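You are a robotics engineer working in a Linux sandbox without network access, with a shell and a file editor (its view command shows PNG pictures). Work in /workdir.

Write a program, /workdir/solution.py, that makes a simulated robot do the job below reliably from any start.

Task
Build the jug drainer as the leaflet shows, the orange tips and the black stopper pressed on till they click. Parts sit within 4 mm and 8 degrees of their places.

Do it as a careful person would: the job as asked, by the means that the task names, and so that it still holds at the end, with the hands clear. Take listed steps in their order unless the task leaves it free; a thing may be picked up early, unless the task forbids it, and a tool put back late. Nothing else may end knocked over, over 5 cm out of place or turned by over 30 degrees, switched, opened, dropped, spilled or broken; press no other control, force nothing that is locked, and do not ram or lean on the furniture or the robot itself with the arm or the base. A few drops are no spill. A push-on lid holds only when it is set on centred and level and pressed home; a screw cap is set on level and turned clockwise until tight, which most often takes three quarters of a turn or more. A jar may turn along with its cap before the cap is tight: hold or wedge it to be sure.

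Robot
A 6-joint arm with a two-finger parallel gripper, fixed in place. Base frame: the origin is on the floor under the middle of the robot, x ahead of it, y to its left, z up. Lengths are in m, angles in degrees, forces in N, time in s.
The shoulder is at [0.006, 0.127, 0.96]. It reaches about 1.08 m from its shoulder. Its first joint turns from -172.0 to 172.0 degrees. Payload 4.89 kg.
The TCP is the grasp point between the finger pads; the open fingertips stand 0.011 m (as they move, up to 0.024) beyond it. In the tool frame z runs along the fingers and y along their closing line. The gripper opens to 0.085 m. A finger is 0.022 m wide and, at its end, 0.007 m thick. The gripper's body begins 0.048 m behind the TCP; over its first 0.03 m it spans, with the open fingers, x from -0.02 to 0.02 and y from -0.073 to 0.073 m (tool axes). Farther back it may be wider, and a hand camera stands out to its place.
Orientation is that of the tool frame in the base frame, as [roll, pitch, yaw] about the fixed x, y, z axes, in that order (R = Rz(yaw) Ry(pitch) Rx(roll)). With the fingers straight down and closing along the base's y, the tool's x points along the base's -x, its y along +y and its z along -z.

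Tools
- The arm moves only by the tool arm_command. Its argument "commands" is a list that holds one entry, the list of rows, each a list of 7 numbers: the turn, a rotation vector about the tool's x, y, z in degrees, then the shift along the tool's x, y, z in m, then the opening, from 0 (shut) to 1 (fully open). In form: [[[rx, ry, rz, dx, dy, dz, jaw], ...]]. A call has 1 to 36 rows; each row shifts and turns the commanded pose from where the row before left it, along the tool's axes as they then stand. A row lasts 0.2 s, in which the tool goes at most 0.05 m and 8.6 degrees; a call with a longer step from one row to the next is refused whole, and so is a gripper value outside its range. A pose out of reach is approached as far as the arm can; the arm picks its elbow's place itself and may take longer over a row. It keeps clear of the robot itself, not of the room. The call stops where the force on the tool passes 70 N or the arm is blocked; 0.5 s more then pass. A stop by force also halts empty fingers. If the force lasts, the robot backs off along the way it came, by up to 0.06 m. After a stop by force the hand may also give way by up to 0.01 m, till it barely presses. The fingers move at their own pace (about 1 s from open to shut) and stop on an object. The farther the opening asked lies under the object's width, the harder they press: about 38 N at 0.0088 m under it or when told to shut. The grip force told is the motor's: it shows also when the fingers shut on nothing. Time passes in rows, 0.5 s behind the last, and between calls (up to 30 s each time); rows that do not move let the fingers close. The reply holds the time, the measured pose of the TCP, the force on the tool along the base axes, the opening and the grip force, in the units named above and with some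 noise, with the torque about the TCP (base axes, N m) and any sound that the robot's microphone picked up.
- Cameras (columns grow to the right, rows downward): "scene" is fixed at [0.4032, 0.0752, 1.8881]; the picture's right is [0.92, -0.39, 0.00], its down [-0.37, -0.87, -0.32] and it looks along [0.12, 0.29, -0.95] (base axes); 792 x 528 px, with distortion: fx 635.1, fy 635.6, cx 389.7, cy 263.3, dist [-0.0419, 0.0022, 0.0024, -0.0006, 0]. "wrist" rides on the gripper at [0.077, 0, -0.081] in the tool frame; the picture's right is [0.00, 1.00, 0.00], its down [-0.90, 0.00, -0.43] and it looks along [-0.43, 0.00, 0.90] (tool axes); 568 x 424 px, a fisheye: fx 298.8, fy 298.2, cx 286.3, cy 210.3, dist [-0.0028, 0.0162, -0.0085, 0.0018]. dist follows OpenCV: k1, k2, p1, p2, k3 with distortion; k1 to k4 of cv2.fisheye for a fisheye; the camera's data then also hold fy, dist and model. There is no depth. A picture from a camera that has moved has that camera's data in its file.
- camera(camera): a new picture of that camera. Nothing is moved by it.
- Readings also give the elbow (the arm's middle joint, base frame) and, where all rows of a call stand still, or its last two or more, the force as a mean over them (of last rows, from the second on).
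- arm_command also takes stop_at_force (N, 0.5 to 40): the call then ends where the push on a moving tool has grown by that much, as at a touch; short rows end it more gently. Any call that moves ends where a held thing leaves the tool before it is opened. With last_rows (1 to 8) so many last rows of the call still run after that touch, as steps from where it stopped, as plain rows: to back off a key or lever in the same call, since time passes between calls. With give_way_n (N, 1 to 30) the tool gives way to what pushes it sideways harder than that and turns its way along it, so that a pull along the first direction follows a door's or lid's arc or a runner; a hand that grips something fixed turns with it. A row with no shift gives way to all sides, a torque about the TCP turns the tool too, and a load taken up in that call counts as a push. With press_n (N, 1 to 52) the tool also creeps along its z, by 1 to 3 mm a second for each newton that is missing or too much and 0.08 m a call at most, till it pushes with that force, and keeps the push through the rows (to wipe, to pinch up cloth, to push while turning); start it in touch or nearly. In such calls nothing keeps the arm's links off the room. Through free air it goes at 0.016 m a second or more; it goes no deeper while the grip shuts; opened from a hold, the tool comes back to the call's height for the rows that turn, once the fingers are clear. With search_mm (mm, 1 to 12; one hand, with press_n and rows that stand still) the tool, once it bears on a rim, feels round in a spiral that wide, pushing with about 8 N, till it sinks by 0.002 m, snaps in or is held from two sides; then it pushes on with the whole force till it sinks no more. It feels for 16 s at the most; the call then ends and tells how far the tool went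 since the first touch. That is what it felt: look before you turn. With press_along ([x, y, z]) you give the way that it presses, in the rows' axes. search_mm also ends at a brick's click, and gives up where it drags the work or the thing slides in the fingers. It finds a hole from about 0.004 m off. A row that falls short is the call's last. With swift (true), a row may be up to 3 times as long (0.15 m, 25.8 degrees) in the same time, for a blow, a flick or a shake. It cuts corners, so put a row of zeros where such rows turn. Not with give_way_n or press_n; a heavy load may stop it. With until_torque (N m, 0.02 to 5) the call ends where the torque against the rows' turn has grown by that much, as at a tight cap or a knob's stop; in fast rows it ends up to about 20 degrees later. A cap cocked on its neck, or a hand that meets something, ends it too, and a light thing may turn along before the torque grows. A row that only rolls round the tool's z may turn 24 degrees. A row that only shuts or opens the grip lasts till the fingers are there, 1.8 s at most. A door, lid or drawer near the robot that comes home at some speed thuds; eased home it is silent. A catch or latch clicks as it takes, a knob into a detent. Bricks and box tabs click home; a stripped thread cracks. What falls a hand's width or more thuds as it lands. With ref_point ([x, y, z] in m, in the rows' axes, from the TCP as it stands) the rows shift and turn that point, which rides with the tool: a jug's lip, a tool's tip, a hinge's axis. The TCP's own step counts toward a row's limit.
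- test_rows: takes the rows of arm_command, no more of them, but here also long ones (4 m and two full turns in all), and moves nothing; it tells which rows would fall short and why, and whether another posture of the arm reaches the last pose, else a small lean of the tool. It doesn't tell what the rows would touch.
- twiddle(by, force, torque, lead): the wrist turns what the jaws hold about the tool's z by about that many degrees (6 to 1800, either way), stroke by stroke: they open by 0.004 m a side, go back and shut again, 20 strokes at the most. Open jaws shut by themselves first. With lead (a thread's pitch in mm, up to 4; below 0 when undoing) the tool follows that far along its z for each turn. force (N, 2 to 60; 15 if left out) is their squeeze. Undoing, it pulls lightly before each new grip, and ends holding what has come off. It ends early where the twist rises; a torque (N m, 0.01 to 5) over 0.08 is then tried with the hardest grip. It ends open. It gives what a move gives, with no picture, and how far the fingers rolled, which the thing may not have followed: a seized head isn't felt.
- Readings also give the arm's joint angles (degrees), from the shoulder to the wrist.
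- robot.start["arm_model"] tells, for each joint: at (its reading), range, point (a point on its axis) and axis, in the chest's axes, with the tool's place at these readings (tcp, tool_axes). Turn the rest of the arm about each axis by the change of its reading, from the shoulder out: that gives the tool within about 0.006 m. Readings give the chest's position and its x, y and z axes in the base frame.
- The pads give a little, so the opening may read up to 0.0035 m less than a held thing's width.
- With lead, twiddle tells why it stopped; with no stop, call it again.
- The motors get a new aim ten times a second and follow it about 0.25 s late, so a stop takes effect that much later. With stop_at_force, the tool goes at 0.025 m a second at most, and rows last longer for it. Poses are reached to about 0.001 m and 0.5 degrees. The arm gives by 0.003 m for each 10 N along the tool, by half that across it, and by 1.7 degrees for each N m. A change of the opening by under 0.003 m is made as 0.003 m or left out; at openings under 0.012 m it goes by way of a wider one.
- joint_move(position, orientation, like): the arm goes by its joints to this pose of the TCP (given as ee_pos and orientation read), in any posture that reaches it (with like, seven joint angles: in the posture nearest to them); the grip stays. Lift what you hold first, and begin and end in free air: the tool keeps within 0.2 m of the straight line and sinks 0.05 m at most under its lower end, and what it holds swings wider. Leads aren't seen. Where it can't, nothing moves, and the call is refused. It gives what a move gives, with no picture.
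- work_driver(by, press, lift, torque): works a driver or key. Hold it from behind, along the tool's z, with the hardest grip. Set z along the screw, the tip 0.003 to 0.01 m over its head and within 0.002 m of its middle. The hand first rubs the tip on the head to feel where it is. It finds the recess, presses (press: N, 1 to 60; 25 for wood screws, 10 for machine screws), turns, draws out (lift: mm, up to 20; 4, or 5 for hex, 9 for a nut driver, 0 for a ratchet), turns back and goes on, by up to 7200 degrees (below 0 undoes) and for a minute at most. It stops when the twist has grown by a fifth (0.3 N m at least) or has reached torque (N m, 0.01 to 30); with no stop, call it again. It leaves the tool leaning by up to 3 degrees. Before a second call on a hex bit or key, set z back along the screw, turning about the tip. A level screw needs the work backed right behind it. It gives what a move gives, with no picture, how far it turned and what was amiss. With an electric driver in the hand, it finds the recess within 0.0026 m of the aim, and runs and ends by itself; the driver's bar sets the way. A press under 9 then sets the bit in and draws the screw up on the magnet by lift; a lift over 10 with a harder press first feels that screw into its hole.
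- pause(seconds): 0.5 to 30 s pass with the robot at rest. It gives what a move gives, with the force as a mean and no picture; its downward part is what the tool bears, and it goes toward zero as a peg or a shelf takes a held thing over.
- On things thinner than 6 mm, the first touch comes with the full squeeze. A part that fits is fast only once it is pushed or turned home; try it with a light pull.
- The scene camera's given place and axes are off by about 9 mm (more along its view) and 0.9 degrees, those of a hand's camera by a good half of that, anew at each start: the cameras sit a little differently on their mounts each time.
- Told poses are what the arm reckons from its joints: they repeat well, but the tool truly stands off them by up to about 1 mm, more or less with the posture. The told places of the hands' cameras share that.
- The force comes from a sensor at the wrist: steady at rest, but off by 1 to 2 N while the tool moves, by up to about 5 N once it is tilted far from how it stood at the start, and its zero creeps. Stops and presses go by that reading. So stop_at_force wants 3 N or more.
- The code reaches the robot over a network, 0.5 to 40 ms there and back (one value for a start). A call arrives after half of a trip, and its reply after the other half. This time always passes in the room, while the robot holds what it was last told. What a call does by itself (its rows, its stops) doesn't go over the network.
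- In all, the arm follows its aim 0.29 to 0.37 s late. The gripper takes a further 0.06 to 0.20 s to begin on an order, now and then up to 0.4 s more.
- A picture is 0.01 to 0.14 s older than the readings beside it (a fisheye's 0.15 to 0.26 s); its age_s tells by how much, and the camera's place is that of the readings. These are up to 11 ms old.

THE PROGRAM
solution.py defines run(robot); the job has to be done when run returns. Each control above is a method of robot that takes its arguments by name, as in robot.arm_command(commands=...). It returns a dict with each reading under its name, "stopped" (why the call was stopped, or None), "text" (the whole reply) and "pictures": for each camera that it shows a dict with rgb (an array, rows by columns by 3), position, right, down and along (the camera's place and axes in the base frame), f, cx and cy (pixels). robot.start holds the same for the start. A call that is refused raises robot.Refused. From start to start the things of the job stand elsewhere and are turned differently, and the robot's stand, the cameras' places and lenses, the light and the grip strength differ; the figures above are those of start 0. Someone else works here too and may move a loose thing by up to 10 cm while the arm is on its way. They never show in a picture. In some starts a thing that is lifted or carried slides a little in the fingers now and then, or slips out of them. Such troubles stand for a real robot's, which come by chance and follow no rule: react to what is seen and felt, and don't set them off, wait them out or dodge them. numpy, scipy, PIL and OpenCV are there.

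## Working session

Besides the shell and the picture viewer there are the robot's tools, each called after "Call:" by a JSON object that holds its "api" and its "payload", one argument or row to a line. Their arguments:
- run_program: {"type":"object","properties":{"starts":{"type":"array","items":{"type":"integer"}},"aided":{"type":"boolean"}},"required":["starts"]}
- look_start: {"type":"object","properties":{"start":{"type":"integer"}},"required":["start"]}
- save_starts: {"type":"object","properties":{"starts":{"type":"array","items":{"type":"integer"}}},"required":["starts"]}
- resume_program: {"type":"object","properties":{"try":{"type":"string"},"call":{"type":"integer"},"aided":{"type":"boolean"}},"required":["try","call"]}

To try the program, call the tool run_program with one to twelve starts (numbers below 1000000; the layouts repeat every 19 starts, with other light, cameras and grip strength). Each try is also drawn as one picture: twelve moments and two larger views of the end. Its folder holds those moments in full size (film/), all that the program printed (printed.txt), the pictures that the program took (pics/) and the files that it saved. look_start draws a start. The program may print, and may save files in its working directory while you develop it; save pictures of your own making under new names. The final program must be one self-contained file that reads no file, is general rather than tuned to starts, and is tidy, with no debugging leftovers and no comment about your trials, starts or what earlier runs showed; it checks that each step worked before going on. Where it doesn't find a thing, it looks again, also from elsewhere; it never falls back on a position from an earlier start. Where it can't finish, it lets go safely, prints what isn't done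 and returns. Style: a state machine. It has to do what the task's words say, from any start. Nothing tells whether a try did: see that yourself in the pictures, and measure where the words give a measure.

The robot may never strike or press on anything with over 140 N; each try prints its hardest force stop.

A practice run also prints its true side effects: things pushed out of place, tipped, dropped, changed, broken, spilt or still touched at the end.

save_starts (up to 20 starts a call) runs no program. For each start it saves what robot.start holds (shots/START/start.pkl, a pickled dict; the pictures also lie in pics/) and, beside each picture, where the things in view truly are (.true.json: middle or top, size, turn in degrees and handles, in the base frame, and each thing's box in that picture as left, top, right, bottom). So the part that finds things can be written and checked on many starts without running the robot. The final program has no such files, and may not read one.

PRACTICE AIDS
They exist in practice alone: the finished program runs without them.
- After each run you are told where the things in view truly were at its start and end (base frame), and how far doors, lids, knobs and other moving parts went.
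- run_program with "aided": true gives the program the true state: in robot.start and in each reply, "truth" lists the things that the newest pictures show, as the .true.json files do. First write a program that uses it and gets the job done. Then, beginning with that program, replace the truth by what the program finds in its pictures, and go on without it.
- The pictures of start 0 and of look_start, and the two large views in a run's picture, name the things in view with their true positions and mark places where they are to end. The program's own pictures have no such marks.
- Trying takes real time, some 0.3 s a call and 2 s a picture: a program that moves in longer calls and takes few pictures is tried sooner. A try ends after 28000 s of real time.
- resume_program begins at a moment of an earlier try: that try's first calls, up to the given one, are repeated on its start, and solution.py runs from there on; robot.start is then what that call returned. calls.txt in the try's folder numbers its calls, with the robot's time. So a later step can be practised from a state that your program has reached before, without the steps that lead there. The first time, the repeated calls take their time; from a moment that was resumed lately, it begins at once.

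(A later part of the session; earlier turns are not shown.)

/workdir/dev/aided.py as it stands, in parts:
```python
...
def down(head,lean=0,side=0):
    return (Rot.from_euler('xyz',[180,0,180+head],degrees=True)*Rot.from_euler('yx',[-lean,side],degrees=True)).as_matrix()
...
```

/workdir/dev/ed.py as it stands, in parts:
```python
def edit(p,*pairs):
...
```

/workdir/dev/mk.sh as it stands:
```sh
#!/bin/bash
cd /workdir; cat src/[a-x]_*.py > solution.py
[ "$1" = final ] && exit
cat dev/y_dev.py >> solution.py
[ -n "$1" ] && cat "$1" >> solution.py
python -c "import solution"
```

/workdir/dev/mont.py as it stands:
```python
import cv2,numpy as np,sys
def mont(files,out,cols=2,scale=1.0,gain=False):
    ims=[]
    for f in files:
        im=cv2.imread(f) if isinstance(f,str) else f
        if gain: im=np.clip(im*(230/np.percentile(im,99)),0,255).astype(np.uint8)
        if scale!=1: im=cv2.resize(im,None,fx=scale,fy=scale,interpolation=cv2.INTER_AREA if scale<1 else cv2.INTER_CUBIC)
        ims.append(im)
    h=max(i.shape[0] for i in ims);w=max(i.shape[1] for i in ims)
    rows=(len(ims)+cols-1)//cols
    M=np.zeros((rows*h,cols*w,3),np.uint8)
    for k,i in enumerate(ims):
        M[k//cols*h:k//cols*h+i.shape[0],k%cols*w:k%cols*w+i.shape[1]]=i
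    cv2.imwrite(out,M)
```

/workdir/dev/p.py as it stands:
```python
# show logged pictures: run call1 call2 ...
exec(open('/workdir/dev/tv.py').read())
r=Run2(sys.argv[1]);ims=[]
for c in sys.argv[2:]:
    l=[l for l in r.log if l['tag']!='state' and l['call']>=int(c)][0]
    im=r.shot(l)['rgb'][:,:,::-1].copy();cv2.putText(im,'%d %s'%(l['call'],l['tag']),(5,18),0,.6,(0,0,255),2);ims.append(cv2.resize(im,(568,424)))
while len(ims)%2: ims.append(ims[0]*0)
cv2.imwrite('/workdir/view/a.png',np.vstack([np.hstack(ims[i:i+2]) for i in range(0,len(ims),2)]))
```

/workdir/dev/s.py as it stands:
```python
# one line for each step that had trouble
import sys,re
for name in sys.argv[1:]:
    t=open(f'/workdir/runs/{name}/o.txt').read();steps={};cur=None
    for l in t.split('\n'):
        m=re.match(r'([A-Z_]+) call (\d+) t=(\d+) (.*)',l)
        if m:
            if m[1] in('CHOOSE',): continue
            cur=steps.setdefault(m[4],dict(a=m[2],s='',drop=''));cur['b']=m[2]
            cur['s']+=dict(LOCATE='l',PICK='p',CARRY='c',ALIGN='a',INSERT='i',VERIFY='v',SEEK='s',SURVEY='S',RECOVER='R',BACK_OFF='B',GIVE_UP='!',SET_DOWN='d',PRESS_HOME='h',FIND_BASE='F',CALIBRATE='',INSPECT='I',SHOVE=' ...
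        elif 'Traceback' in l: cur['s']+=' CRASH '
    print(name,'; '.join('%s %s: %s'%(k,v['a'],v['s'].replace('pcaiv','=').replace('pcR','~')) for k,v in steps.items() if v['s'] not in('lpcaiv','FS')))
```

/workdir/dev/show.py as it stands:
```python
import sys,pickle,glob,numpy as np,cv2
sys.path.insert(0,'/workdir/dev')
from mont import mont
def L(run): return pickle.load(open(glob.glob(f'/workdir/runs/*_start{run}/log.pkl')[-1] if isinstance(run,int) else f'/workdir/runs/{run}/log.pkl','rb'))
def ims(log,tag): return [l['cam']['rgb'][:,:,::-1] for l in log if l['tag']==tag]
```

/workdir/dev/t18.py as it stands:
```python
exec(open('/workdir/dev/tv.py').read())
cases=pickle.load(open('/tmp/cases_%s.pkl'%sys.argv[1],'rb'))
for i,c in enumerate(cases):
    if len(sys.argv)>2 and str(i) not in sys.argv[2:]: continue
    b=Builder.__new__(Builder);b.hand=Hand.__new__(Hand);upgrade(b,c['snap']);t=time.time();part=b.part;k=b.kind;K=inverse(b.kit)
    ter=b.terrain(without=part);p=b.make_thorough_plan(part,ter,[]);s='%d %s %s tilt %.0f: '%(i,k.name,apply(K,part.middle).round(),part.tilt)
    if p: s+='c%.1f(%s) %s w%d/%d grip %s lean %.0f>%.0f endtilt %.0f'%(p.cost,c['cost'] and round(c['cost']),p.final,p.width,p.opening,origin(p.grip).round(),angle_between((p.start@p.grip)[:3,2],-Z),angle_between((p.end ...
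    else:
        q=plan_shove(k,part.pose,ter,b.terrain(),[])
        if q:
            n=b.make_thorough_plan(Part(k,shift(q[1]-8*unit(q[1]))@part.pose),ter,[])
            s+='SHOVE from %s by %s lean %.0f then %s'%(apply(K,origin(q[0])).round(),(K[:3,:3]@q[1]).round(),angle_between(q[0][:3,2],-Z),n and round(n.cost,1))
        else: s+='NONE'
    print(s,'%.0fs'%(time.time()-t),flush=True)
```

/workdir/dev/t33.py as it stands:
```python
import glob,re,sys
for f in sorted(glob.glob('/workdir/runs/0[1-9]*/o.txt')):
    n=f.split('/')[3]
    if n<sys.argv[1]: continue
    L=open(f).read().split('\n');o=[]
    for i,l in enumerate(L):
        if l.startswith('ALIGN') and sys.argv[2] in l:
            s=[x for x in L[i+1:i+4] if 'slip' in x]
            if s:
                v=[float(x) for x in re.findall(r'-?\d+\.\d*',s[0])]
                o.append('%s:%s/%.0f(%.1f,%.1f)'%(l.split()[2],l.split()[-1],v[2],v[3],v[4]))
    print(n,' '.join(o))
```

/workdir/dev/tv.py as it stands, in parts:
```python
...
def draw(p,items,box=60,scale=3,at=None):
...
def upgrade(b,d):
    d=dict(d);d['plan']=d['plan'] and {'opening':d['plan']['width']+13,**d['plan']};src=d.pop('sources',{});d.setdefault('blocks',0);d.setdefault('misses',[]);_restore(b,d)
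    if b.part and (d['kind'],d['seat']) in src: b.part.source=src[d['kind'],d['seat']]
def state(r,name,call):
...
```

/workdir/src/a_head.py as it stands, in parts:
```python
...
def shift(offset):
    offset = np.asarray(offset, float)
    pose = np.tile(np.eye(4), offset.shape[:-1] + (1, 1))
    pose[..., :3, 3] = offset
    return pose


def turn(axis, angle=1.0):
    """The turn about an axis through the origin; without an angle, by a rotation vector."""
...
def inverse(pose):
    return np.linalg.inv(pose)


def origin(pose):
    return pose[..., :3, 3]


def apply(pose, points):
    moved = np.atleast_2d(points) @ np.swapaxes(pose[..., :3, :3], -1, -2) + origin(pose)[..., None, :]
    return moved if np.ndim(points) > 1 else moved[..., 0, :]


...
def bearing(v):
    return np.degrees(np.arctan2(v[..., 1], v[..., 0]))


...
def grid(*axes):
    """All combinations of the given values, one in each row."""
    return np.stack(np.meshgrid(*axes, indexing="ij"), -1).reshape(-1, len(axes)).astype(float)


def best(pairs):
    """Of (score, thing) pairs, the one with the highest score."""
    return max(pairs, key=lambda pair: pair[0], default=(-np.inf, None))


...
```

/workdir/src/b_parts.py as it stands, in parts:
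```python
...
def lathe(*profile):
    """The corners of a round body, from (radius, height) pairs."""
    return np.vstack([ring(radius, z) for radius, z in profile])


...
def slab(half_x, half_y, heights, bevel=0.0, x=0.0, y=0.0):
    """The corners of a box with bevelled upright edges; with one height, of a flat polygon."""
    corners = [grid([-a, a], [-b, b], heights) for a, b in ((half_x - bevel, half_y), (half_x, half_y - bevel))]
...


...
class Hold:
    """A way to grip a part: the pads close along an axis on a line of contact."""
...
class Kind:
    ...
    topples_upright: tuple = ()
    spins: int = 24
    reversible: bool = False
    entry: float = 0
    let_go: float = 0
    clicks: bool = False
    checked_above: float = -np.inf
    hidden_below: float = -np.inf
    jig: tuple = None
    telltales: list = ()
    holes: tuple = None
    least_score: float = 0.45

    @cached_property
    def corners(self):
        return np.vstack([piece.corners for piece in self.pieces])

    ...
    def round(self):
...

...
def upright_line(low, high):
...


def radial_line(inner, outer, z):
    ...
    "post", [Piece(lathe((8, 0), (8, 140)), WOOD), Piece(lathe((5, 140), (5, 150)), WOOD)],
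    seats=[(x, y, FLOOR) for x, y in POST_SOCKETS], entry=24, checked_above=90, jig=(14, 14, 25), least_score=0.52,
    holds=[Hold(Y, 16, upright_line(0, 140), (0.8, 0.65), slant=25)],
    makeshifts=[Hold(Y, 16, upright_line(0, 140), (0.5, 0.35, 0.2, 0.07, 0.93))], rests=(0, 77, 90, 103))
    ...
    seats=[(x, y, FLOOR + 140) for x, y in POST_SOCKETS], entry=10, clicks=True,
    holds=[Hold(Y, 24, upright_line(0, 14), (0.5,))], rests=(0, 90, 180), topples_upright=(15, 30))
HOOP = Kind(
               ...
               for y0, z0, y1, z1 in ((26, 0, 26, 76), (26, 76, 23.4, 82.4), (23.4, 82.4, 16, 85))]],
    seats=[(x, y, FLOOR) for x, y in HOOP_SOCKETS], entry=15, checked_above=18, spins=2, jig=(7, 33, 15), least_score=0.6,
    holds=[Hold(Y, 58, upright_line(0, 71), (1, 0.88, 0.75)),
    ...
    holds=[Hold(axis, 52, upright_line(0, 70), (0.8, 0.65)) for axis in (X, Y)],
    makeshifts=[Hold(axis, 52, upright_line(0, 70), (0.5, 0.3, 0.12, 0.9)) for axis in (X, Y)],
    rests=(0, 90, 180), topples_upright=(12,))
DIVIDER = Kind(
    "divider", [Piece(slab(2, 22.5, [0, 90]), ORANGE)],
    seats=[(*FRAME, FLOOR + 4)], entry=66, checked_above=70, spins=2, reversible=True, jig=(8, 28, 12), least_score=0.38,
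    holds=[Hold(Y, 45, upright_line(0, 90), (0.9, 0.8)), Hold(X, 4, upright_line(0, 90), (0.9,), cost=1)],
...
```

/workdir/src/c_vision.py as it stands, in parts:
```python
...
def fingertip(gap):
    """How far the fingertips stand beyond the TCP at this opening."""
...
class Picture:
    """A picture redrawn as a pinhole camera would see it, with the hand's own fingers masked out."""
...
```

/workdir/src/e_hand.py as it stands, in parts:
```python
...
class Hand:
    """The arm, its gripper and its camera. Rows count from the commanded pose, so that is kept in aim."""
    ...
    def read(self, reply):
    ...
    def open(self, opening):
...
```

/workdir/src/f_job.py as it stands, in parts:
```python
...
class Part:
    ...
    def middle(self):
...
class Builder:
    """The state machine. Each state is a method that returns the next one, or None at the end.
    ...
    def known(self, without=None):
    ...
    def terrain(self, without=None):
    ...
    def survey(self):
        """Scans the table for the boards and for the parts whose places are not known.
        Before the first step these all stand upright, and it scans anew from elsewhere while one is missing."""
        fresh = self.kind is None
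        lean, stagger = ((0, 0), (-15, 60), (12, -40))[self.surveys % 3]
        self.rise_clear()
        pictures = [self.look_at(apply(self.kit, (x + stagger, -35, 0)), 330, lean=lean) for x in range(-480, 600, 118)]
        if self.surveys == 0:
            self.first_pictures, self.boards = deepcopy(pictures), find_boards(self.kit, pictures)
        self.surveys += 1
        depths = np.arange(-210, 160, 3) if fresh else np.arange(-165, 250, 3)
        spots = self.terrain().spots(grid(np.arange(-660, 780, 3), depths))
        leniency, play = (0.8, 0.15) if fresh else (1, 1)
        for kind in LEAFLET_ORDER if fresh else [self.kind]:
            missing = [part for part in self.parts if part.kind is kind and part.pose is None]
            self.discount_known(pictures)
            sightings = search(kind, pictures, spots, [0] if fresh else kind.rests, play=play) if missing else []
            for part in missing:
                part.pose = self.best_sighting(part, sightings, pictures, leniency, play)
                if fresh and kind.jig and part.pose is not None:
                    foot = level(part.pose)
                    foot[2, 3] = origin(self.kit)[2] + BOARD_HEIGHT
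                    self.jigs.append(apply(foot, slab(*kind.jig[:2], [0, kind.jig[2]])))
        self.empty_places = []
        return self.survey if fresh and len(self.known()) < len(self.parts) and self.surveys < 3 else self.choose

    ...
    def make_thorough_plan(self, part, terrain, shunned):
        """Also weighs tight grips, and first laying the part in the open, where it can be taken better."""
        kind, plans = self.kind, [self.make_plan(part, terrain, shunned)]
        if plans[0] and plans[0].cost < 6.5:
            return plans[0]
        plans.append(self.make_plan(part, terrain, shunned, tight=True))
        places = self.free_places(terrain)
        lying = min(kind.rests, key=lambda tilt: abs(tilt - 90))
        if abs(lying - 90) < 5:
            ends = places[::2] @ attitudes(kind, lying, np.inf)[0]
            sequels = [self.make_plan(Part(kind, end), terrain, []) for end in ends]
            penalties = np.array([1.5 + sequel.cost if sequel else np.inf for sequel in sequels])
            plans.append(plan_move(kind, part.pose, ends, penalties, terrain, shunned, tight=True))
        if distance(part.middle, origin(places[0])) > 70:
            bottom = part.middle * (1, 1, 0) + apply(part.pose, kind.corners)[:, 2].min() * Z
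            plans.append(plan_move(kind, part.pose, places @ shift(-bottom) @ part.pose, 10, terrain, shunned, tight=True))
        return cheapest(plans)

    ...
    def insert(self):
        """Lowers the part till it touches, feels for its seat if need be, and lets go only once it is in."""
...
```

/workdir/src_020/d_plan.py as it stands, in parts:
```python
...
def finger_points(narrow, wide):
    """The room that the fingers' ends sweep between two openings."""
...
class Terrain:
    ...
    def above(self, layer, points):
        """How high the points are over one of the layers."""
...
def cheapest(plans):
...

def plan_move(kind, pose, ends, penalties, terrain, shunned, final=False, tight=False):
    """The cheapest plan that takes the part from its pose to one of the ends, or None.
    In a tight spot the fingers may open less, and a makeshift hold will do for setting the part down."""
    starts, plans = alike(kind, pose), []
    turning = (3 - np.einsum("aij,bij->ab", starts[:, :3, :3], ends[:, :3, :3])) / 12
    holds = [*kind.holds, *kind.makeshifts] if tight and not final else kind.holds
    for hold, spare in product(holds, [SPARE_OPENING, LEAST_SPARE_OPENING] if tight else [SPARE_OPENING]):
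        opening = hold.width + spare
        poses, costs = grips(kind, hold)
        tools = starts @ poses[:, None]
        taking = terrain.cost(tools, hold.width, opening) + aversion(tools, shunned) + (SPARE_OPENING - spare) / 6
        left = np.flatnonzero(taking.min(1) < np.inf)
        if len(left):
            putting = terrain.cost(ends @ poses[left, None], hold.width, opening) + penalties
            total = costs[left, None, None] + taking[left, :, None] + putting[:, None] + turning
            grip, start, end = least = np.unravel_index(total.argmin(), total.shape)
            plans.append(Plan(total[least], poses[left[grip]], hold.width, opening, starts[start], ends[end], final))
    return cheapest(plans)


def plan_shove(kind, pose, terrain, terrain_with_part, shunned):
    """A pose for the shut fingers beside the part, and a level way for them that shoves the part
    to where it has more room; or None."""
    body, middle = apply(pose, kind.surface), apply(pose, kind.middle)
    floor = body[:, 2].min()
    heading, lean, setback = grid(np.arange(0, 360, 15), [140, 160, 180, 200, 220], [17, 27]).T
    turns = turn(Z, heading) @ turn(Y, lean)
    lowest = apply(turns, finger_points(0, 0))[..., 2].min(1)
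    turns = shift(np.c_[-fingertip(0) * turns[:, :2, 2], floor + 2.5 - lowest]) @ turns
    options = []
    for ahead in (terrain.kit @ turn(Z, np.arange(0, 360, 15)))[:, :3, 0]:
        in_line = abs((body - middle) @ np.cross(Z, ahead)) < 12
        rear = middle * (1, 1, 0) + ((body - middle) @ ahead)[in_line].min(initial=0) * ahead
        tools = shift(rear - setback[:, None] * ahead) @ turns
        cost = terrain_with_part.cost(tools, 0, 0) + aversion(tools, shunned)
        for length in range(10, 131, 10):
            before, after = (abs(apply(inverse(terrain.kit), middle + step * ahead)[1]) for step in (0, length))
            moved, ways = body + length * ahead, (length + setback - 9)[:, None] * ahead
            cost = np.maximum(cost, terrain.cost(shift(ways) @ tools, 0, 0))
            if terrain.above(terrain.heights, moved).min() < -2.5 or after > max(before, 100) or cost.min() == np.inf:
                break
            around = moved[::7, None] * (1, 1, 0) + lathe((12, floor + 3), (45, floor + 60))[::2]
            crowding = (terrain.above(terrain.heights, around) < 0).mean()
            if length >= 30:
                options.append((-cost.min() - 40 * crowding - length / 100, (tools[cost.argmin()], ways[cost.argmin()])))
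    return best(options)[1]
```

View /workdir/view/a.png

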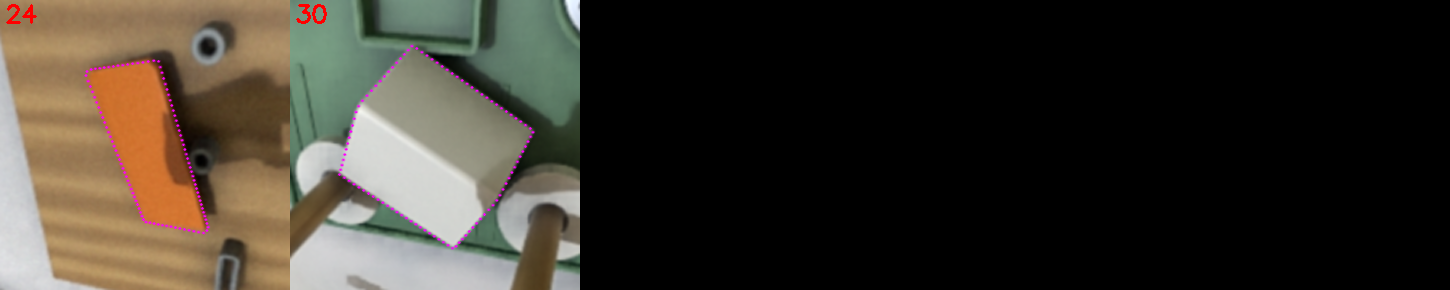

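```bash
cd /workdir; python - <<'E'
import sys;sys.path.insert(0,'dev')
from ed import edit
edit('src/b_parts.py',
('jig: tuple = None','jig: list = ()'),
('jig=(14, 14, 25), least_score=0.52,','least_score=0.52,\n    jig=[lathe((14.5, 0), (14.5, 25))],'),
('spins=2, jig=(7, 33, 15), least_score=0.6,','spins=2, least_score=0.6,\n    jig=[lathe((7.5, 0), (7.5, 15)) + side * 26 * Y for side in (-1, 1)],'),
('reversible=True, jig=(8, 28, 12), least_score=0.38,','reversible=True, least_score=0.38,\n    jig=[slab(8, 28, [0, 12])],'),
('''    holds=[Hold(Y, 24, upright_line(0, 14), (0.5,))], rests''','''    holds=[Hold(Y, 24, upright_line(0, 14), (0.5,))], makeshifts=[Hold(Z, 22, radial_line(-4, 4, 11), (0.5,), cost=2)],
    rests'''),
('''    makeshifts=[Hold(axis, 52, upright_line(0, 70), (0.5, 0.3, 0.12, 0.9)) for axis in (X, Y)],
''','''    makeshifts=[*[Hold(axis, 52, upright_line(0, 70), (0.5, 0.3, 0.12, 0.9)) for axis in (X, Y)],
                Hold(Z, 70, radial_line(-26, 26, 35), (0.5, 0.15, 0.85))],
'''))
edit('src/d_plan.py',
('''final=False, tight=False):''','''final=False, tight=False, askew=False):'''),
('''will do for setting the part down."""''','''will do for setting the part down.
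    With askew the pads meet the part at an angle."""'''),
('''        tools = starts @ poses[:, None]
''','''        if askew:
            pads = shift((fingertip(hold.width) - 6) * Z)
            skews = pads @ turn([X, -X, Z, -Z], 16) @ inverse(pads)
            poses, costs = (poses[:, None] @ skews).reshape(-1, 4, 4), costs.repeat(len(skews))
        tools = starts @ poses[:, None]
'''),
(('''        for length in range(10, 131, 10):''','''    return best(options)[1]'''),
'''        for length in range(10, 131, 10):
            before, after = (abs(apply(inverse(terrain.kit), middle + step * ahead)[1]) for step in (0, length))
            moved, ways = body + length * ahead, (length + setback - 9)[:, None] * ahead
            cost = np.maximum(cost, terrain.cost(shift(ways) @ tools, 0, 0))
            jam = max(snagged(moved) - snagged(body), 0)
            if jam > 0.01 and length > 20 or after > max(before, 100) or cost.min() == np.inf:
                break
            around = moved[::7, None] * (1, 1, 0) + lathe((12, floor + 3), (45, floor + 60))[::2]
            crowding = (terrain.above(terrain.heights, around) < 0).mean()
            if length >= 20:
                merit = -cost.min() - 40 * crowding - 60 * jam - length / 100
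                options.append((merit, (tools[cost.argmin()], ways[cost.argmin()])))
'''),
('''    options = []
    for ahead''','''    options = []

    def snagged(points):
        return (terrain.above(terrain.heights, points) < -2.5).mean()

    for ahead'''))
edit('src/f_job.py',
('self.jigs.append(apply(foot, slab(*kind.jig[:2], [0, kind.jig[2]])))','self.jigs += [apply(foot, corners) for corners in kind.jig]'),
('''            plans.append(plan_move(kind, part.pose, places @ shift(-bottom) @ part.pose, 10, terrain, shunned, tight=True))
''','''            ends = places @ shift(-bottom) @ part.pose
            plans.append(plan_move(kind, part.pose, ends, 10, terrain, shunned, tight=True))
            if cheapest(plans) is None:
                return plan_move(kind, part.pose, ends[::2], 12, terrain, shunned, tight=True, askew=True)
'''))
s=open('dev/tv.py').read()
s=s.replace("    if b.part and (d['kind']","""    J=[]
    for j in b.jigs:
        if len(j)==16 and abs(np.ptp(j[:,2])-15)<.1:
            m=j.mean(0);m[2]=j[:,2].min();v=np.linalg.svd((j-j.mean(0))[:,:2])[2][0];J+=[lathe((7.5,0),(7.5,15))+m+s*26*np.r_[v,0] for s in(-1,1)]
        else: J.append(j)
    b.jigs=J
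    if b.part and (d['kind']""")
open('dev/tv.py','w').write(s)
E
export OMP_NUM_THREADS=1 OPENBLAS_NUM_THREADS=1; python dev/t18.py 020 24 30 36 > /tmp/a0.txt & python dev/t18.py 015 4 8 10 18 37 44; python dev/t18.py 017 9; wait; cat /tmp/a0.txt
```

```text
4 hoop [-157.  -55.   22.] tilt 98: c22.0(None) False w12/25 grip [-23.  11.  90.] lean 24>24 endtilt 98 2s
8 stopper [159. -53.  20.] tilt 89: c18.1(None) False w19/32 grip [30.  4. 10.] lean 8>2 endtilt 89 2s
10 orange tip [ 86. 116.  10.] tilt 163: c17.6(None) False w24/37 grip [-2.  5. -9.] lean 10>8 endtilt 163 2s
18 hoop [-114.  -52.   25.] tilt 86: SHOVE from [-57. -63.  47.] by [-27.   7.   0.] lean 20 then None 4s
37 post [-191.  -12.    8.] tilt 90: SHOVE from [-191.   80.   26.] by [ -0. -88.   0.] lean 0 then 4.5 5s
44 divider [406.  90.   8.] tilt 90: SHOVE from [334.  90.  31.] by [128.  -0.   0.] lean 0 then 6.7 3s
9 orange tip [-70.  49.  30.] tilt 98: NONE 2s
24 divider [381. -45.  17.] tilt 89: c16.4(None) False w45/58 grip [18.  4. 74.] lean 7>7 endtilt 89 1s
30 spoon holder [60. 18. 51.] tilt 90: c26.8(None) False w70/77 grip [-22.  16.  35.] lean 58>58 endtilt 90 3s
36 divider [  49. -163.    2.] tilt 89: c12.3(12) False w45/58 grip [-22.   0.  72.] lean 3>0 endtilt 90 1s
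```

```bash
cd /workdir; cat > dev/t41.py <<'E'
exec(open('/workdir/dev/tv.py').read())
c=pickle.load(open('/tmp/cases_017.pkl','rb'))[9];b=Builder.__new__(Builder);b.hand=Hand.__new__(Hand);upgrade(b,c['snap']);part=b.part;k=b.kind;K=inverse(b.kit)
print(c['name'],c['call'],apply(K,part.middle),bearing((K@part.pose)[:3,2]),[ (p.kind.name,apply(K,p.middle).round().tolist()) for p in b.known() if abs(apply(K,p.middle)[0])<200])
ter=b.terrain(without=part);tw=b.terrain()
im=draw(Picture(*c['pics'][0]),[(k,part.pose)],130,2);h=ter.heights[130:280,340:560][::-1];h=cv2.resize(np.clip(h*4,0,255).astype(np.uint8),(760,520),interpolation=0)
cv2.imwrite('/workdir/view/a.png',np.hstack([im,cv2.cvtColor(h,8)]))
body=apply(part.pose,k.surface);print('floor',body[:,2].min()-origin(b.kit)[2],(ter.above(ter.heights,body)<-2.5).mean())
heading, lean = grid(np.arange(0, 360, 15), [140, 160, 180, 200, 220]).T
turns = turn(Z, heading) @ turn(Y, lean);floor=body[:,2].min()
lowest = apply(turns, finger_points(0, 0))[..., 2].min(1)
turns = shift(np.c_[-fingertip(0) * turns[:, :2, 2], floor + 2.5 - lowest]) @ turns
for y in range(100,-10,-10):
    print(y,[int((ter.cost(shift(apply(b.kit,(x,y,0))*(1,1,0))@turns,0,0)<np.inf).sum()) for x in range(-100,-20,10)])
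E
python dev/t41.py
```

```text
017_start44 363 [-70.18  48.88  30.34] 140.2749973954566 [('post', [-117.0, 45.0, 93.0]), ('post', [118.0, 43.0, 93.0]), ('post', [0.0, 45.0, 93.0]), ('collar', [-117.0, 46.0, 48.0]), ('collar', [118.0, 44.0, 47.0]), ('collar', [-0.0, 44.0, 48.0]), ('orange tip', [118.0, 44.0, 170.0]), ('orange tip', [-0.0, 45.0, 169.0]), ('orange tip', [-70.0, 49.0, 30.0])]
floor 18.112099163975927 0.0
100 [1, 1, 1, 1, 1, 1, 1, 1]
90 [0, 0, 0, 0, 0, 0, 0, 0]
80 [0, 0, 0, 0, 0, 0, 0, 0]
70 [0, 0, 0, 0, 0, 0, 0, 0]
60 [0, 0, 0, 0, 0, 0, 0, 0]
50 [0, 0, 0, 0, 0, 0, 0, 0]
40 [0, 0, 0, 0, 0, 0, 0, 0]
30 [0, 0, 0, 0, 0, 0, 0, 0]
20 [0, 0, 0, 0, 0, 0, 0, 0]
10 [0, 0, 0, 0, 0, 0, 0, 0]
0 [0, 0, 0, 0, 0, 0, 0, 0]
```

View /workdir/view/a.png

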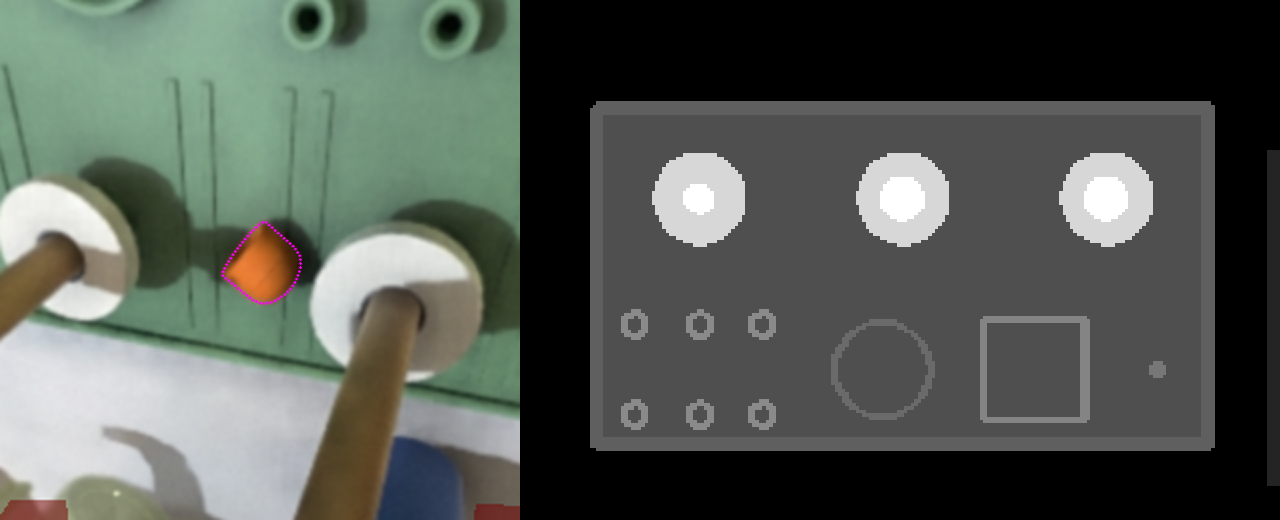

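```bash
cd /workdir; python - <<'E'
import sys;sys.path.insert(0,'dev')
from ed import edit
edit('src/d_plan.py',("    floor = body[:, 2].min()\n","    floor = max(body[:, 2].min(), middle[2] - terrain.above(terrain.ground, middle))\n"))
E
sed -i 's/;floor=body\[:,2\].min()/;floor=origin(b.kit)[2]+20/' dev/t41.py; python dev/t41.py | tail -11;  python dev/t18.py 017 9; python dev/t18.py 015 18
```

```text
100 [8, 8, 9, 10, 11, 9, 8, 7]
90 [0, 0, 0, 0, 0, 0, 0, 0]
80 [15, 21, 17, 15, 12, 12, 10, 18]
70 [0, 3, 10, 11, 8, 7, 9, 6]
60 [0, 0, 3, 6, 6, 6, 5, 0]
50 [0, 0, 2, 6, 6, 4, 4, 0]
40 [0, 0, 1, 5, 8, 4, 3, 0]
30 [0, 0, 4, 6, 8, 6, 5, 0]
20 [0, 6, 13, 11, 10, 9, 11, 8]
10 [18, 23, 18, 14, 12, 13, 14, 20]
0 [38, 34, 27, 24, 20, 20, 23, 26]
9 orange tip [-70.  49.  30.] tilt 98: SHOVE from [-79.   2.  48.] by [ 7. 27.  0.] lean 40 then 24.4 6s
18 hoop [-114.  -52.   25.] tilt 86: SHOVE from [-38. -52.  48.] by [-28.   0.   0.] lean 40 then None 4s
```

```bash
cd /workdir; python dev/v.py 020_start52 735 775 | cut -c1-200; python dev/p.py 020_start52 748 752 758 764
```

```text
divider 0: |SEEK737 [48.8 -163.8 -1. ] tilt 91 ERR [-0.8 -0. -1.9]/ 90
divider 0: |LOCAT745 [48.9 -163.1 2. ] tilt 89 ERR [-0.3 0.4 1.1]/ 90 |PICK751 > 757 {} {'thud'} [0.4, -0.2, 0.4] z 735.1 c12.3F w 45 lean 3->0 gap 58.0 [-21.8 0. 72. ]
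divider 0: |INSPE759
hoop 0: |LOCAT771 [-161.1 -50.3 65.5] tilt 2 ERR [0.6 4.1 1.6]/ 5 |PICK775 c0.3T w 58 lean 2->0 gap 57.6 [0. 0. 63.]
```

View /workdir/view/a.png

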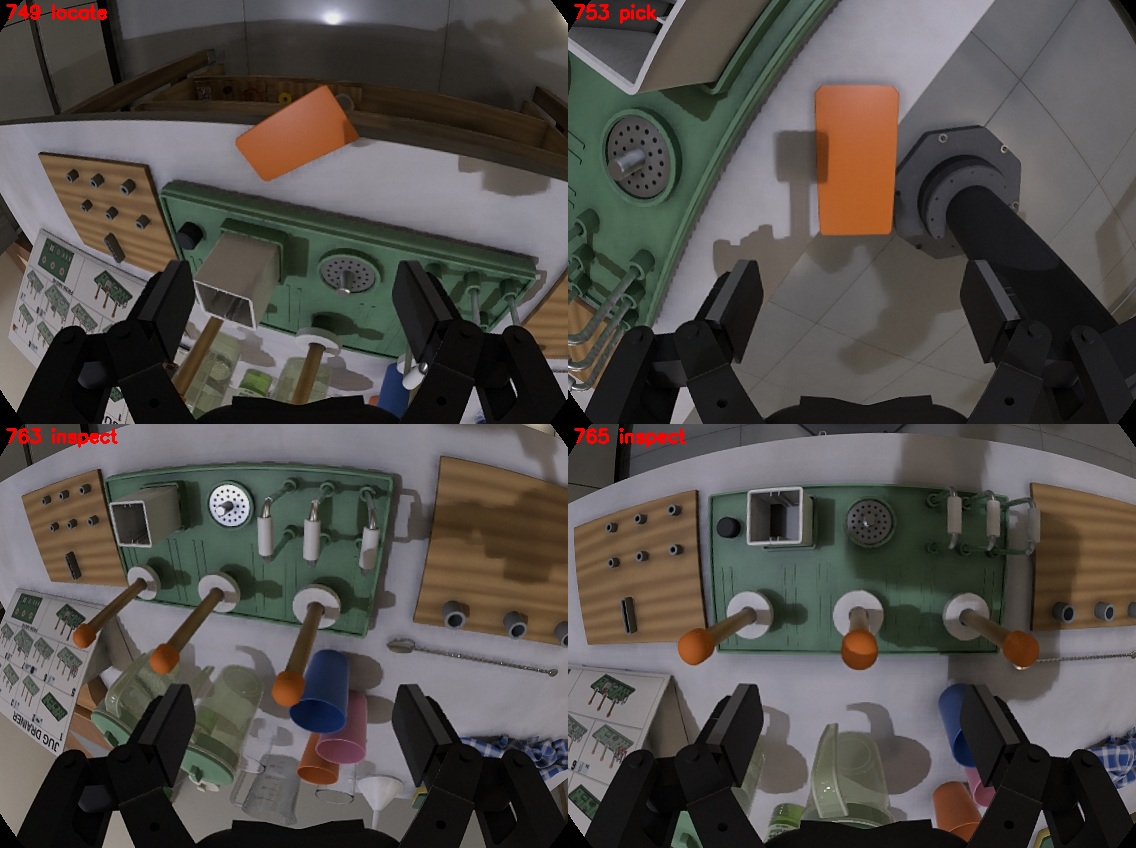

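```bash
cd /workdir; dev/mk.sh; rm -rf src_022; cp -r src src_022; du -sh runs; df -h /workdir | tail -1
```

```text
7.3G	runs
/dev/vda        252G  9.1G   73G  12% /
```

Call:
{"api": "run_program", "payload": {
  "starts": [54,55,56,57,58,59,60],
  "aided": true
}}

```text
start 54: the program ran to its end; ended at 951 s after 498 calls; force stops 0; side effects: none; picture: runs/022_start54/film.png
truly, at the start (base frame, m): jug drainer base middle [0.502, 0.573, 0.732], turned -45.0 degrees; jug post middle [0.198, 0.911, 0.794], turned -129.0 degrees; splash collar middle [0.154, 0.856, 0.724], turned -129.0 degrees; lid hoop middle [0.7, 0.262, 0.764], turned 135.0 degrees; jug post middle [0.265, 0.858, 0.794], turned -129.0 degrees; splash collar middle [0.222, 0.803, 0.724], turned -129.0 degrees; lid hoop middle [0.658, 0.304, 0.764], turned 135.0 degrees; jug post middle [0.333, 0.804, 0.794], turned -129.0 degrees; splash collar middle [0.289, 0.749, 0.724], turned -129.0 degrees; lid hoop middle [0.615, 0.346, 0.764], turned 135.0 degrees; drain disc middle [0.838, 0.15, 0.723], turned -178.0 degrees; spoon holder middle [0.699, 0.413, 0.754], turned 45.0 degrees; holder divider middle [0.763, 0.349, 0.764], turned 135.0 degrees; post tip middle [0.108, 0.798, 0.73], turned -129.0 degrees; post tip middle [0.176, 0.745, 0.73], turned -129.0 degrees; post tip middle [0.243, 0.691, 0.73], turned -129.0 degrees
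truly, at the end (base frame, m): jug drainer base middle [0.5, 0.572, 0.732], turned -45.0 degrees; jug post middle [0.449, 0.687, 0.805], turned -145.0 degrees; splash collar middle [0.45, 0.687, 0.759], turned -135.0 degrees; lid hoop middle [0.405, 0.591, 0.775], turned 135.0 degrees; jug post middle [0.532, 0.603, 0.805], turned -131.0 degrees; splash collar middle [0.533, 0.604, 0.759], turned -134.0 degrees; lid hoop middle [0.381, 0.615, 0.776], turned 135.0 degrees; jug post middle [0.616, 0.52, 0.805], turned -129.0 degrees; splash collar middle [0.616, 0.52, 0.759], turned -129.0 degrees; lid hoop middle [0.353, 0.643, 0.775], turned 135.0 degrees; drain disc middle [0.453, 0.542, 0.743], turned -180.0 degrees; spoon holder middle [0.516, 0.48, 0.765], turned 135.0 degrees; holder divider middle [0.516, 0.481, 0.779], turned 135.0 degrees; post tip middle [0.449, 0.687, 0.881], turned -130.0 degrees; post tip middle [0.532, 0.603, 0.881], turned -126.0 degrees; post tip middle [0.616, 0.52, 0.881], turned -134.0 degrees
The jug drainer is built.

start 55: the program ran to its end; ended at 1066 s after 571 calls; force stops 0; side effects: none; picture: runs/022_start55/film.png
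truly, at the start (base frame, m): jug drainer base middle [0.467, 0.396, 0.732], turned -45.0 degrees; jug post middle [0.15, 0.736, 0.794], turned -129.0 degrees; splash collar middle [0.106, 0.681, 0.724], turned -129.0 degrees; lid hoop middle [0.665, 0.085, 0.764], turned 135.0 degrees; jug post middle [0.217, 0.681, 0.794], turned -129.0 degrees; splash collar middle [0.173, 0.627, 0.724], turned -129.0 degrees; lid hoop middle [0.622, 0.127, 0.764], turned 135.0 degrees; jug post middle [0.284, 0.627, 0.794], turned -129.0 degrees; splash collar middle [0.239, 0.572, 0.724], turned -129.0 degrees; lid hoop middle [0.58, 0.17, 0.764], turned 135.0 degrees; drain disc middle [0.859, 0.019, 0.723], turned 69.0 degrees; spoon holder middle [0.663, 0.236, 0.754], turned 45.0 degrees; holder divider middle [0.727, 0.172, 0.764], turned 135.0 degrees; post tip middle [0.059, 0.624, 0.73], turned -129.0 degrees; post tip middle [0.126, 0.57, 0.73], turned -129.0 degrees; post tip middle [0.192, 0.515, 0.73], turned -129.0 degrees
truly, at the end (base frame, m): jug drainer base middle [0.467, 0.396, 0.732], turned -45.0 degrees; jug post middle [0.415, 0.511, 0.805], turned -142.0 degrees; splash collar middle [0.415, 0.511, 0.759], turned -135.0 degrees; lid hoop middle [0.371, 0.415, 0.775], turned 135.0 degrees; jug post middle [0.498, 0.428, 0.805], turned -144.0 degrees; splash collar middle [0.498, 0.428, 0.759], turned -133.0 degrees; lid hoop middle [0.345, 0.441, 0.775], turned 135.0 degrees; jug post middle [0.582, 0.344, 0.805], turned -142.0 degrees; splash collar middle [0.582, 0.345, 0.759], turned -136.0 degrees; lid hoop middle [0.319, 0.468, 0.775], turned 135.0 degrees; drain disc middle [0.42, 0.367, 0.743], turned 53.0 degrees; spoon holder middle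 [0.482, 0.305, 0.765], turned 135.0 degrees; holder divider middle [0.482, 0.305, 0.779], turned 135.0 degrees; post tip middle [0.415, 0.511, 0.881], turned -141.0 degrees; post tip middle [0.498, 0.428, 0.881], turned -135.0 degrees; post tip middle [0.582, 0.344, 0.881], turned -133.0 degrees
The jug drainer is built.

start 56: the program ran to its end; ended at 951 s after 524 calls; force stops 0; side effects: none; picture: runs/022_start56/film.png
truly, at the start (base frame, m): jug drainer base middle [0.557, 0.561, 0.732], turned -45.0 degrees; jug post middle [0.304, 0.913, 0.794], turned -142.0 degrees; splash collar middle [0.249, 0.87, 0.724], turned -142.0 degrees; lid hoop middle [0.781, 0.259, 0.764], turned 141.0 degrees; jug post middle [0.357, 0.845, 0.794], turned -142.0 degrees; splash collar middle [0.302, 0.802, 0.724], turned -142.0 degrees; lid hoop middle [0.735, 0.297, 0.764], turned 141.0 degrees; jug post middle [0.41, 0.778, 0.794], turned -142.0 degrees; splash collar middle [0.355, 0.735, 0.724], turned -142.0 degrees; lid hoop middle [0.688, 0.334, 0.764], turned 141.0 degrees; drain disc middle [0.825, 0.178, 0.732], turned -3.0 degrees; spoon holder middle [0.764, 0.409, 0.754], turned 51.0 degrees; holder divider middle [0.834, 0.352, 0.764], turned 141.0 degrees; post tip middle [0.191, 0.824, 0.73], turned -142.0 degrees; post tip middle [0.244, 0.756, 0.73], turned -142.0 degrees; post tip middle [0.297, 0.689, 0.73], turned -142.0 degrees
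truly, at the end (base frame, m): jug drainer base middle [0.557, 0.561, 0.732], turned -45.0 degrees; jug post middle [0.504, 0.676, 0.805], turned -141.0 degrees; splash collar middle [0.504, 0.675, 0.759], turned -146.0 degrees; lid hoop middle [0.461, 0.579, 0.775], turned 135.0 degrees; jug post middle [0.588, 0.593, 0.805], turned -145.0 degrees; splash collar middle [0.588, 0.593, 0.759], turned -146.0 degrees; lid hoop middle [0.433, 0.606, 0.776], turned 135.0 degrees; jug post middle [0.672, 0.51, 0.805], turned -143.0 degrees; splash collar middle [0.672, 0.51, 0.759], turned -145.0 degrees; lid hoop middle [0.408, 0.632, 0.775], turned 136.0 degrees; drain disc middle [0.511, 0.531, 0.743], turned -12.0 degrees; spoon holder middle [0.573, 0.469, 0.765], turned 136.0 degrees; holder divider middle [0.573, 0.47, 0.779], turned 136.0 degrees; post tip middle [0.504, 0.676, 0.881], turned -131.0 degrees; post tip middle [0.588, 0.593, 0.881], turned -157.0 degrees; post tip middle [0.672, 0.51, 0.881], turned -149.0 degrees
The jug drainer is built.

start 57: the program ran to its end; ended at 930 s after 505 calls; force stops 0; side effects: none; picture: runs/022_start57/film.png
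truly, at the start (base frame, m): jug drainer base middle [0.41, 0.556, 0.732], turned -45.0 degrees; jug post middle [0.158, 0.912, 0.794], turned -132.0 degrees; splash collar middle [0.111, 0.86, 0.724], turned -132.0 degrees; lid hoop middle [0.626, 0.267, 0.764], turned 130.0 degrees; jug post middle [0.222, 0.855, 0.794], turned -132.0 degrees; splash collar middle [0.176, 0.802, 0.724], turned -132.0 degrees; lid hoop middle [0.588, 0.313, 0.764], turned 130.0 degrees; jug post middle [0.286, 0.797, 0.794], turned -132.0 degrees; splash collar middle [0.24, 0.745, 0.724], turned -132.0 degrees; lid hoop middle [0.55, 0.36, 0.764], turned 130.0 degrees; drain disc middle [0.685, 0.155, 0.729], turned 107.0 degrees; spoon holder middle [0.639, 0.418, 0.754], turned 40.0 degrees; holder divider middle [0.697, 0.348, 0.764], turned 130.0 degrees; post tip middle [0.062, 0.804, 0.73], turned -132.0 degrees; post tip middle [0.126, 0.747, 0.73], turned -132.0 degrees; post tip middle [0.191, 0.69, 0.73], turned -132.0 degrees
truly, at the end (base frame, m): jug drainer base middle [0.41, 0.556, 0.732], turned -45.0 degrees; jug post middle [0.358, 0.671, 0.805], turned -134.0 degrees; splash collar middle [0.358, 0.67, 0.759], turned -136.0 degrees; lid hoop middle [0.314, 0.575, 0.775], turned 135.0 degrees; jug post middle [0.442, 0.587, 0.805], turned -139.0 degrees; splash collar middle [0.442, 0.588, 0.759], turned -135.0 degrees; lid hoop middle [0.291, 0.598, 0.775], turned 135.0 degrees; jug post middle [0.526, 0.504, 0.805], turned -137.0 degrees; splash collar middle [0.525, 0.504, 0.759], turned -135.0 degrees; lid hoop middle [0.263, 0.627, 0.775], turned 135.0 degrees; drain disc middle [0.363, 0.526, 0.743], turned 131.0 degrees; spoon holder middle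 [0.426, 0.464, 0.765], turned -45.0 degrees; holder divider middle [0.426, 0.465, 0.779], turned 135.0 degrees; post tip middle [0.358, 0.671, 0.881], turned -120.0 degrees; post tip middle [0.442, 0.587, 0.881], turned -143.0 degrees; post tip middle [0.526, 0.504, 0.881], turned -119.0 degrees
The jug drainer is built.

start 58: the program ran to its end; ended at 987 s after 522 calls; force stops 0; side effects: none; picture: runs/022_start58/film.png
truly, at the start (base frame, m): jug drainer base middle [0.455, 0.374, 0.732], turned -41.0 degrees; jug post middle [0.16, 0.736, 0.794], turned -132.0 degrees; splash collar middle [0.113, 0.685, 0.724], turned -132.0 degrees; lid hoop middle [0.665, 0.085, 0.764], turned 135.0 degrees; jug post middle [0.224, 0.679, 0.794], turned -132.0 degrees; splash collar middle [0.177, 0.627, 0.724], turned -132.0 degrees; lid hoop middle [0.622, 0.127, 0.764], turned 135.0 degrees; jug post middle [0.287, 0.621, 0.794], turned -132.0 degrees; splash collar middle [0.24, 0.569, 0.724], turned -132.0 degrees; lid hoop middle [0.58, 0.17, 0.764], turned 135.0 degrees; drain disc middle [0.763, 0.02, 0.731], turned -134.0 degrees; spoon holder middle [0.663, 0.236, 0.754], turned 45.0 degrees; holder divider middle [0.727, 0.172, 0.764], turned 135.0 degrees; post tip middle [0.063, 0.63, 0.73], turned -132.0 degrees; post tip middle [0.127, 0.572, 0.73], turned -132.0 degrees; post tip middle [0.191, 0.514, 0.73], turned -132.0 degrees
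truly, at the end (base frame, m): jug drainer base middle [0.455, 0.374, 0.732], turned -41.0 degrees; jug post middle [0.395, 0.485, 0.805], turned -135.0 degrees; splash collar middle [0.395, 0.485, 0.759], turned -143.0 degrees; lid hoop middle [0.358, 0.386, 0.775], turned 139.0 degrees; jug post middle [0.484, 0.408, 0.805], turned -142.0 degrees; splash collar middle [0.484, 0.408, 0.759], turned -138.0 degrees; lid hoop middle [0.33, 0.41, 0.775], turned 139.0 degrees; jug post middle [0.573, 0.33, 0.805], turned -149.0 degrees; splash collar middle [0.573, 0.33, 0.759], turned -147.0 degrees; lid hoop middle [0.302, 0.435, 0.775], turned 139.0 degrees; drain disc middle [0.41, 0.34, 0.743], turned -97.0 degrees; spoon holder middle [0.477, 0.283, 0.765], turned -41.0 degrees; holder divider middle [0.477, 0.283, 0.779], turned 139.0 degrees; post tip middle [0.395, 0.485, 0.881], turned -139.0 degrees; post tip middle [0.484, 0.408, 0.881], turned -133.0 degrees; post tip middle [0.573, 0.33, 0.881], turned -145.0 degrees
The jug drainer is built.

start 59: the program ran to its end; ended at 957 s after 504 calls; force stops 0; side effects: none; picture: runs/022_start59/film.png
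truly, at the start (base frame, m): jug drainer base middle [0.531, 0.514, 0.732], turned -46.0 degrees; jug post middle [0.221, 0.876, 0.794], turned -133.0 degrees; splash collar middle [0.174, 0.824, 0.724], turned -133.0 degrees; lid hoop middle [0.732, 0.214, 0.764], turned 132.0 degrees; jug post middle [0.285, 0.818, 0.794], turned -133.0 degrees; splash collar middle [0.237, 0.766, 0.724], turned -133.0 degrees; lid hoop middle [0.692, 0.258, 0.764], turned 132.0 degrees; jug post middle [0.348, 0.76, 0.794], turned -133.0 degrees; splash collar middle [0.301, 0.708, 0.724], turned -133.0 degrees; lid hoop middle [0.652, 0.302, 0.764], turned 132.0 degrees; drain disc middle [0.838, 0.151, 0.73], turned -108.0 degrees; spoon holder middle [0.738, 0.365, 0.754], turned 42.0 degrees; holder divider middle [0.799, 0.298, 0.764], turned 132.0 degrees; post tip middle [0.124, 0.77, 0.73], turned -133.0 degrees; post tip middle [0.187, 0.712, 0.73], turned -133.0 degrees; post tip middle [0.251, 0.654, 0.73], turned -133.0 degrees
truly, at the end (base frame, m): jug drainer base middle [0.531, 0.514, 0.732], turned -46.0 degrees; jug post middle [0.482, 0.63, 0.805], turned -134.0 degrees; splash collar middle [0.481, 0.63, 0.759], turned -137.0 degrees; lid hoop middle [0.436, 0.535, 0.775], turned 134.0 degrees; jug post middle [0.563, 0.545, 0.805], turned -147.0 degrees; splash collar middle [0.562, 0.545, 0.759], turned -145.0 degrees; lid hoop middle [0.412, 0.56, 0.776], turned 134.0 degrees; jug post middle [0.645, 0.46, 0.805], turned -142.0 degrees; splash collar middle [0.645, 0.46, 0.759], turned -149.0 degrees; lid hoop middle [0.385, 0.589, 0.775], turned 134.0 degrees; drain disc middle [0.484, 0.486, 0.743], turned -73.0 degrees; spoon holder middle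 [0.544, 0.422, 0.765], turned 134.0 degrees; holder divider middle [0.544, 0.422, 0.779], turned 134.0 degrees; post tip middle [0.482, 0.63, 0.881], turned -147.0 degrees; post tip middle [0.563, 0.545, 0.881], turned -136.0 degrees; post tip middle [0.645, 0.46, 0.881], turned -139.0 degrees
The jug drainer is built.

start 60: the program ran to its end; ended at 989 s after 535 calls; force stops 0; side effects: none; picture: runs/022_start60/film.png
truly, at the start (base frame, m): jug drainer base middle [0.372, 0.435, 0.732], turned -40.0 degrees; jug post middle [0.109, 0.812, 0.794], turned -143.0 degrees; splash collar middle [0.053, 0.77, 0.724], turned -143.0 degrees; lid hoop middle [0.594, 0.156, 0.764], turned 135.0 degrees; jug post middle [0.161, 0.743, 0.794], turned -143.0 degrees; splash collar middle [0.105, 0.701, 0.724], turned -143.0 degrees; lid hoop middle [0.552, 0.198, 0.764], turned 135.0 degrees; jug post middle [0.213, 0.675, 0.794], turned -143.0 degrees; splash collar middle [0.157, 0.633, 0.724], turned -143.0 degrees; lid hoop middle [0.509, 0.241, 0.764], turned 135.0 degrees; drain disc middle [0.687, 0.067, 0.728], turned 177.0 degrees; spoon holder middle [0.592, 0.307, 0.754], turned 45.0 degrees; holder divider middle [0.657, 0.243, 0.764], turned 135.0 degrees; post tip middle [-0.006, 0.725, 0.73], turned -143.0 degrees; post tip middle [0.046, 0.657, 0.73], turned -143.0 degrees; post tip middle [0.097, 0.588, 0.73], turned -143.0 degrees
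truly, at the end (base frame, m): jug drainer base middle [0.372, 0.435, 0.732], turned -40.0 degrees; jug post middle [0.31, 0.545, 0.805], turned -146.0 degrees; splash collar middle [0.31, 0.545, 0.759], turned -145.0 degrees; lid hoop middle [0.275, 0.445, 0.775], turned 140.0 degrees; jug post middle [0.401, 0.47, 0.805], turned -152.0 degrees; splash collar middle [0.402, 0.47, 0.759], turned -148.0 degrees; lid hoop middle [0.247, 0.469, 0.775], turned 141.0 degrees; jug post middle [0.492, 0.394, 0.805], turned -155.0 degrees; splash collar middle [0.492, 0.395, 0.759], turned -130.0 degrees; lid hoop middle [0.218, 0.492, 0.775], turned 140.0 degrees; drain disc middle [0.329, 0.402, 0.743], turned -148.0 degrees; spoon holder middle [0.397, 0.345, 0.765], turned -39.0 degrees; holder divider middle [0.396, 0.345, 0.779], turned 141.0 degrees; post tip middle [0.31, 0.545, 0.881], turned -152.0 degrees; post tip middle [0.401, 0.47, 0.881], turned -158.0 degrees; post tip middle [0.492, 0.394, 0.881], turned -154.0 degrees
The jug drainer is built.
```

```bash
cd /workdir; python dev/s.py 022_start{54,55,56,57,58,59,60}; grep -h "SURVEY" runs/022_*/o.txt | wc -l; grep -h "   > " runs/022_*/o.txt | grep -v "press_n\|stop_at_force" | head; python dev/t33.py 022 hoop
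```

```text
022_start54 divider 0 465: l=I
022_start55 post 0 44: lpcaiaiv; collar 0 131: lpIl=I; stopper 0 409: l~slpdl=I; divider 0 536: l=I
022_start56 orange tip 2 274: lplsl=I; divider 0 489: l=I
022_start57 divider 0 466: lpcaiaivI
022_start58 stopper 0 382: lpdl=I; divider 0 487: l=I
022_start59 divider 0 469: l=I
022_start60 collar 0 125: lpIlsl=I; divider 0 498: lpcaiaivI
7
   > 422 {} {'stopped': 'stopped in row 10: the held thing left the tool; the commanded pose is now the measured one'} [0.1, 0.1, 0.7] z 788.9
022_start54 314:0/0(0.5,0.9) 341:1/0(0.4,0.6) 368:2/-0(0.6,-0.1)
022_start55 342:0/-0(0.1,0.4) 369:1/-0(0.2,0.6) 396:2/-0(0.2,0.1)
022_start56 341:0/-0(0.2,0.3) 368:1/-0(0.4,0.6) 395:2/-0(-0.1,0.0)
022_start57 315:0/-1(0.2,-0.6) 342:1/0(-0.2,1.2) 371:2/-0(0.2,0.1)
022_start58 313:0/1(0.3,1.4) 342:1/-0(-0.0,1.2) 369:2/1(0.6,1.0)
022_start59 323:0/-0(-0.3,0.7) 350:1/-0(-0.8,1.0) 377:2/-0(-0.6,0.9)
022_start60 350:0/-0(0.8,0.2) 377:1/-0(0.5,0.1) 404:2/1(1.0,1.0)
```

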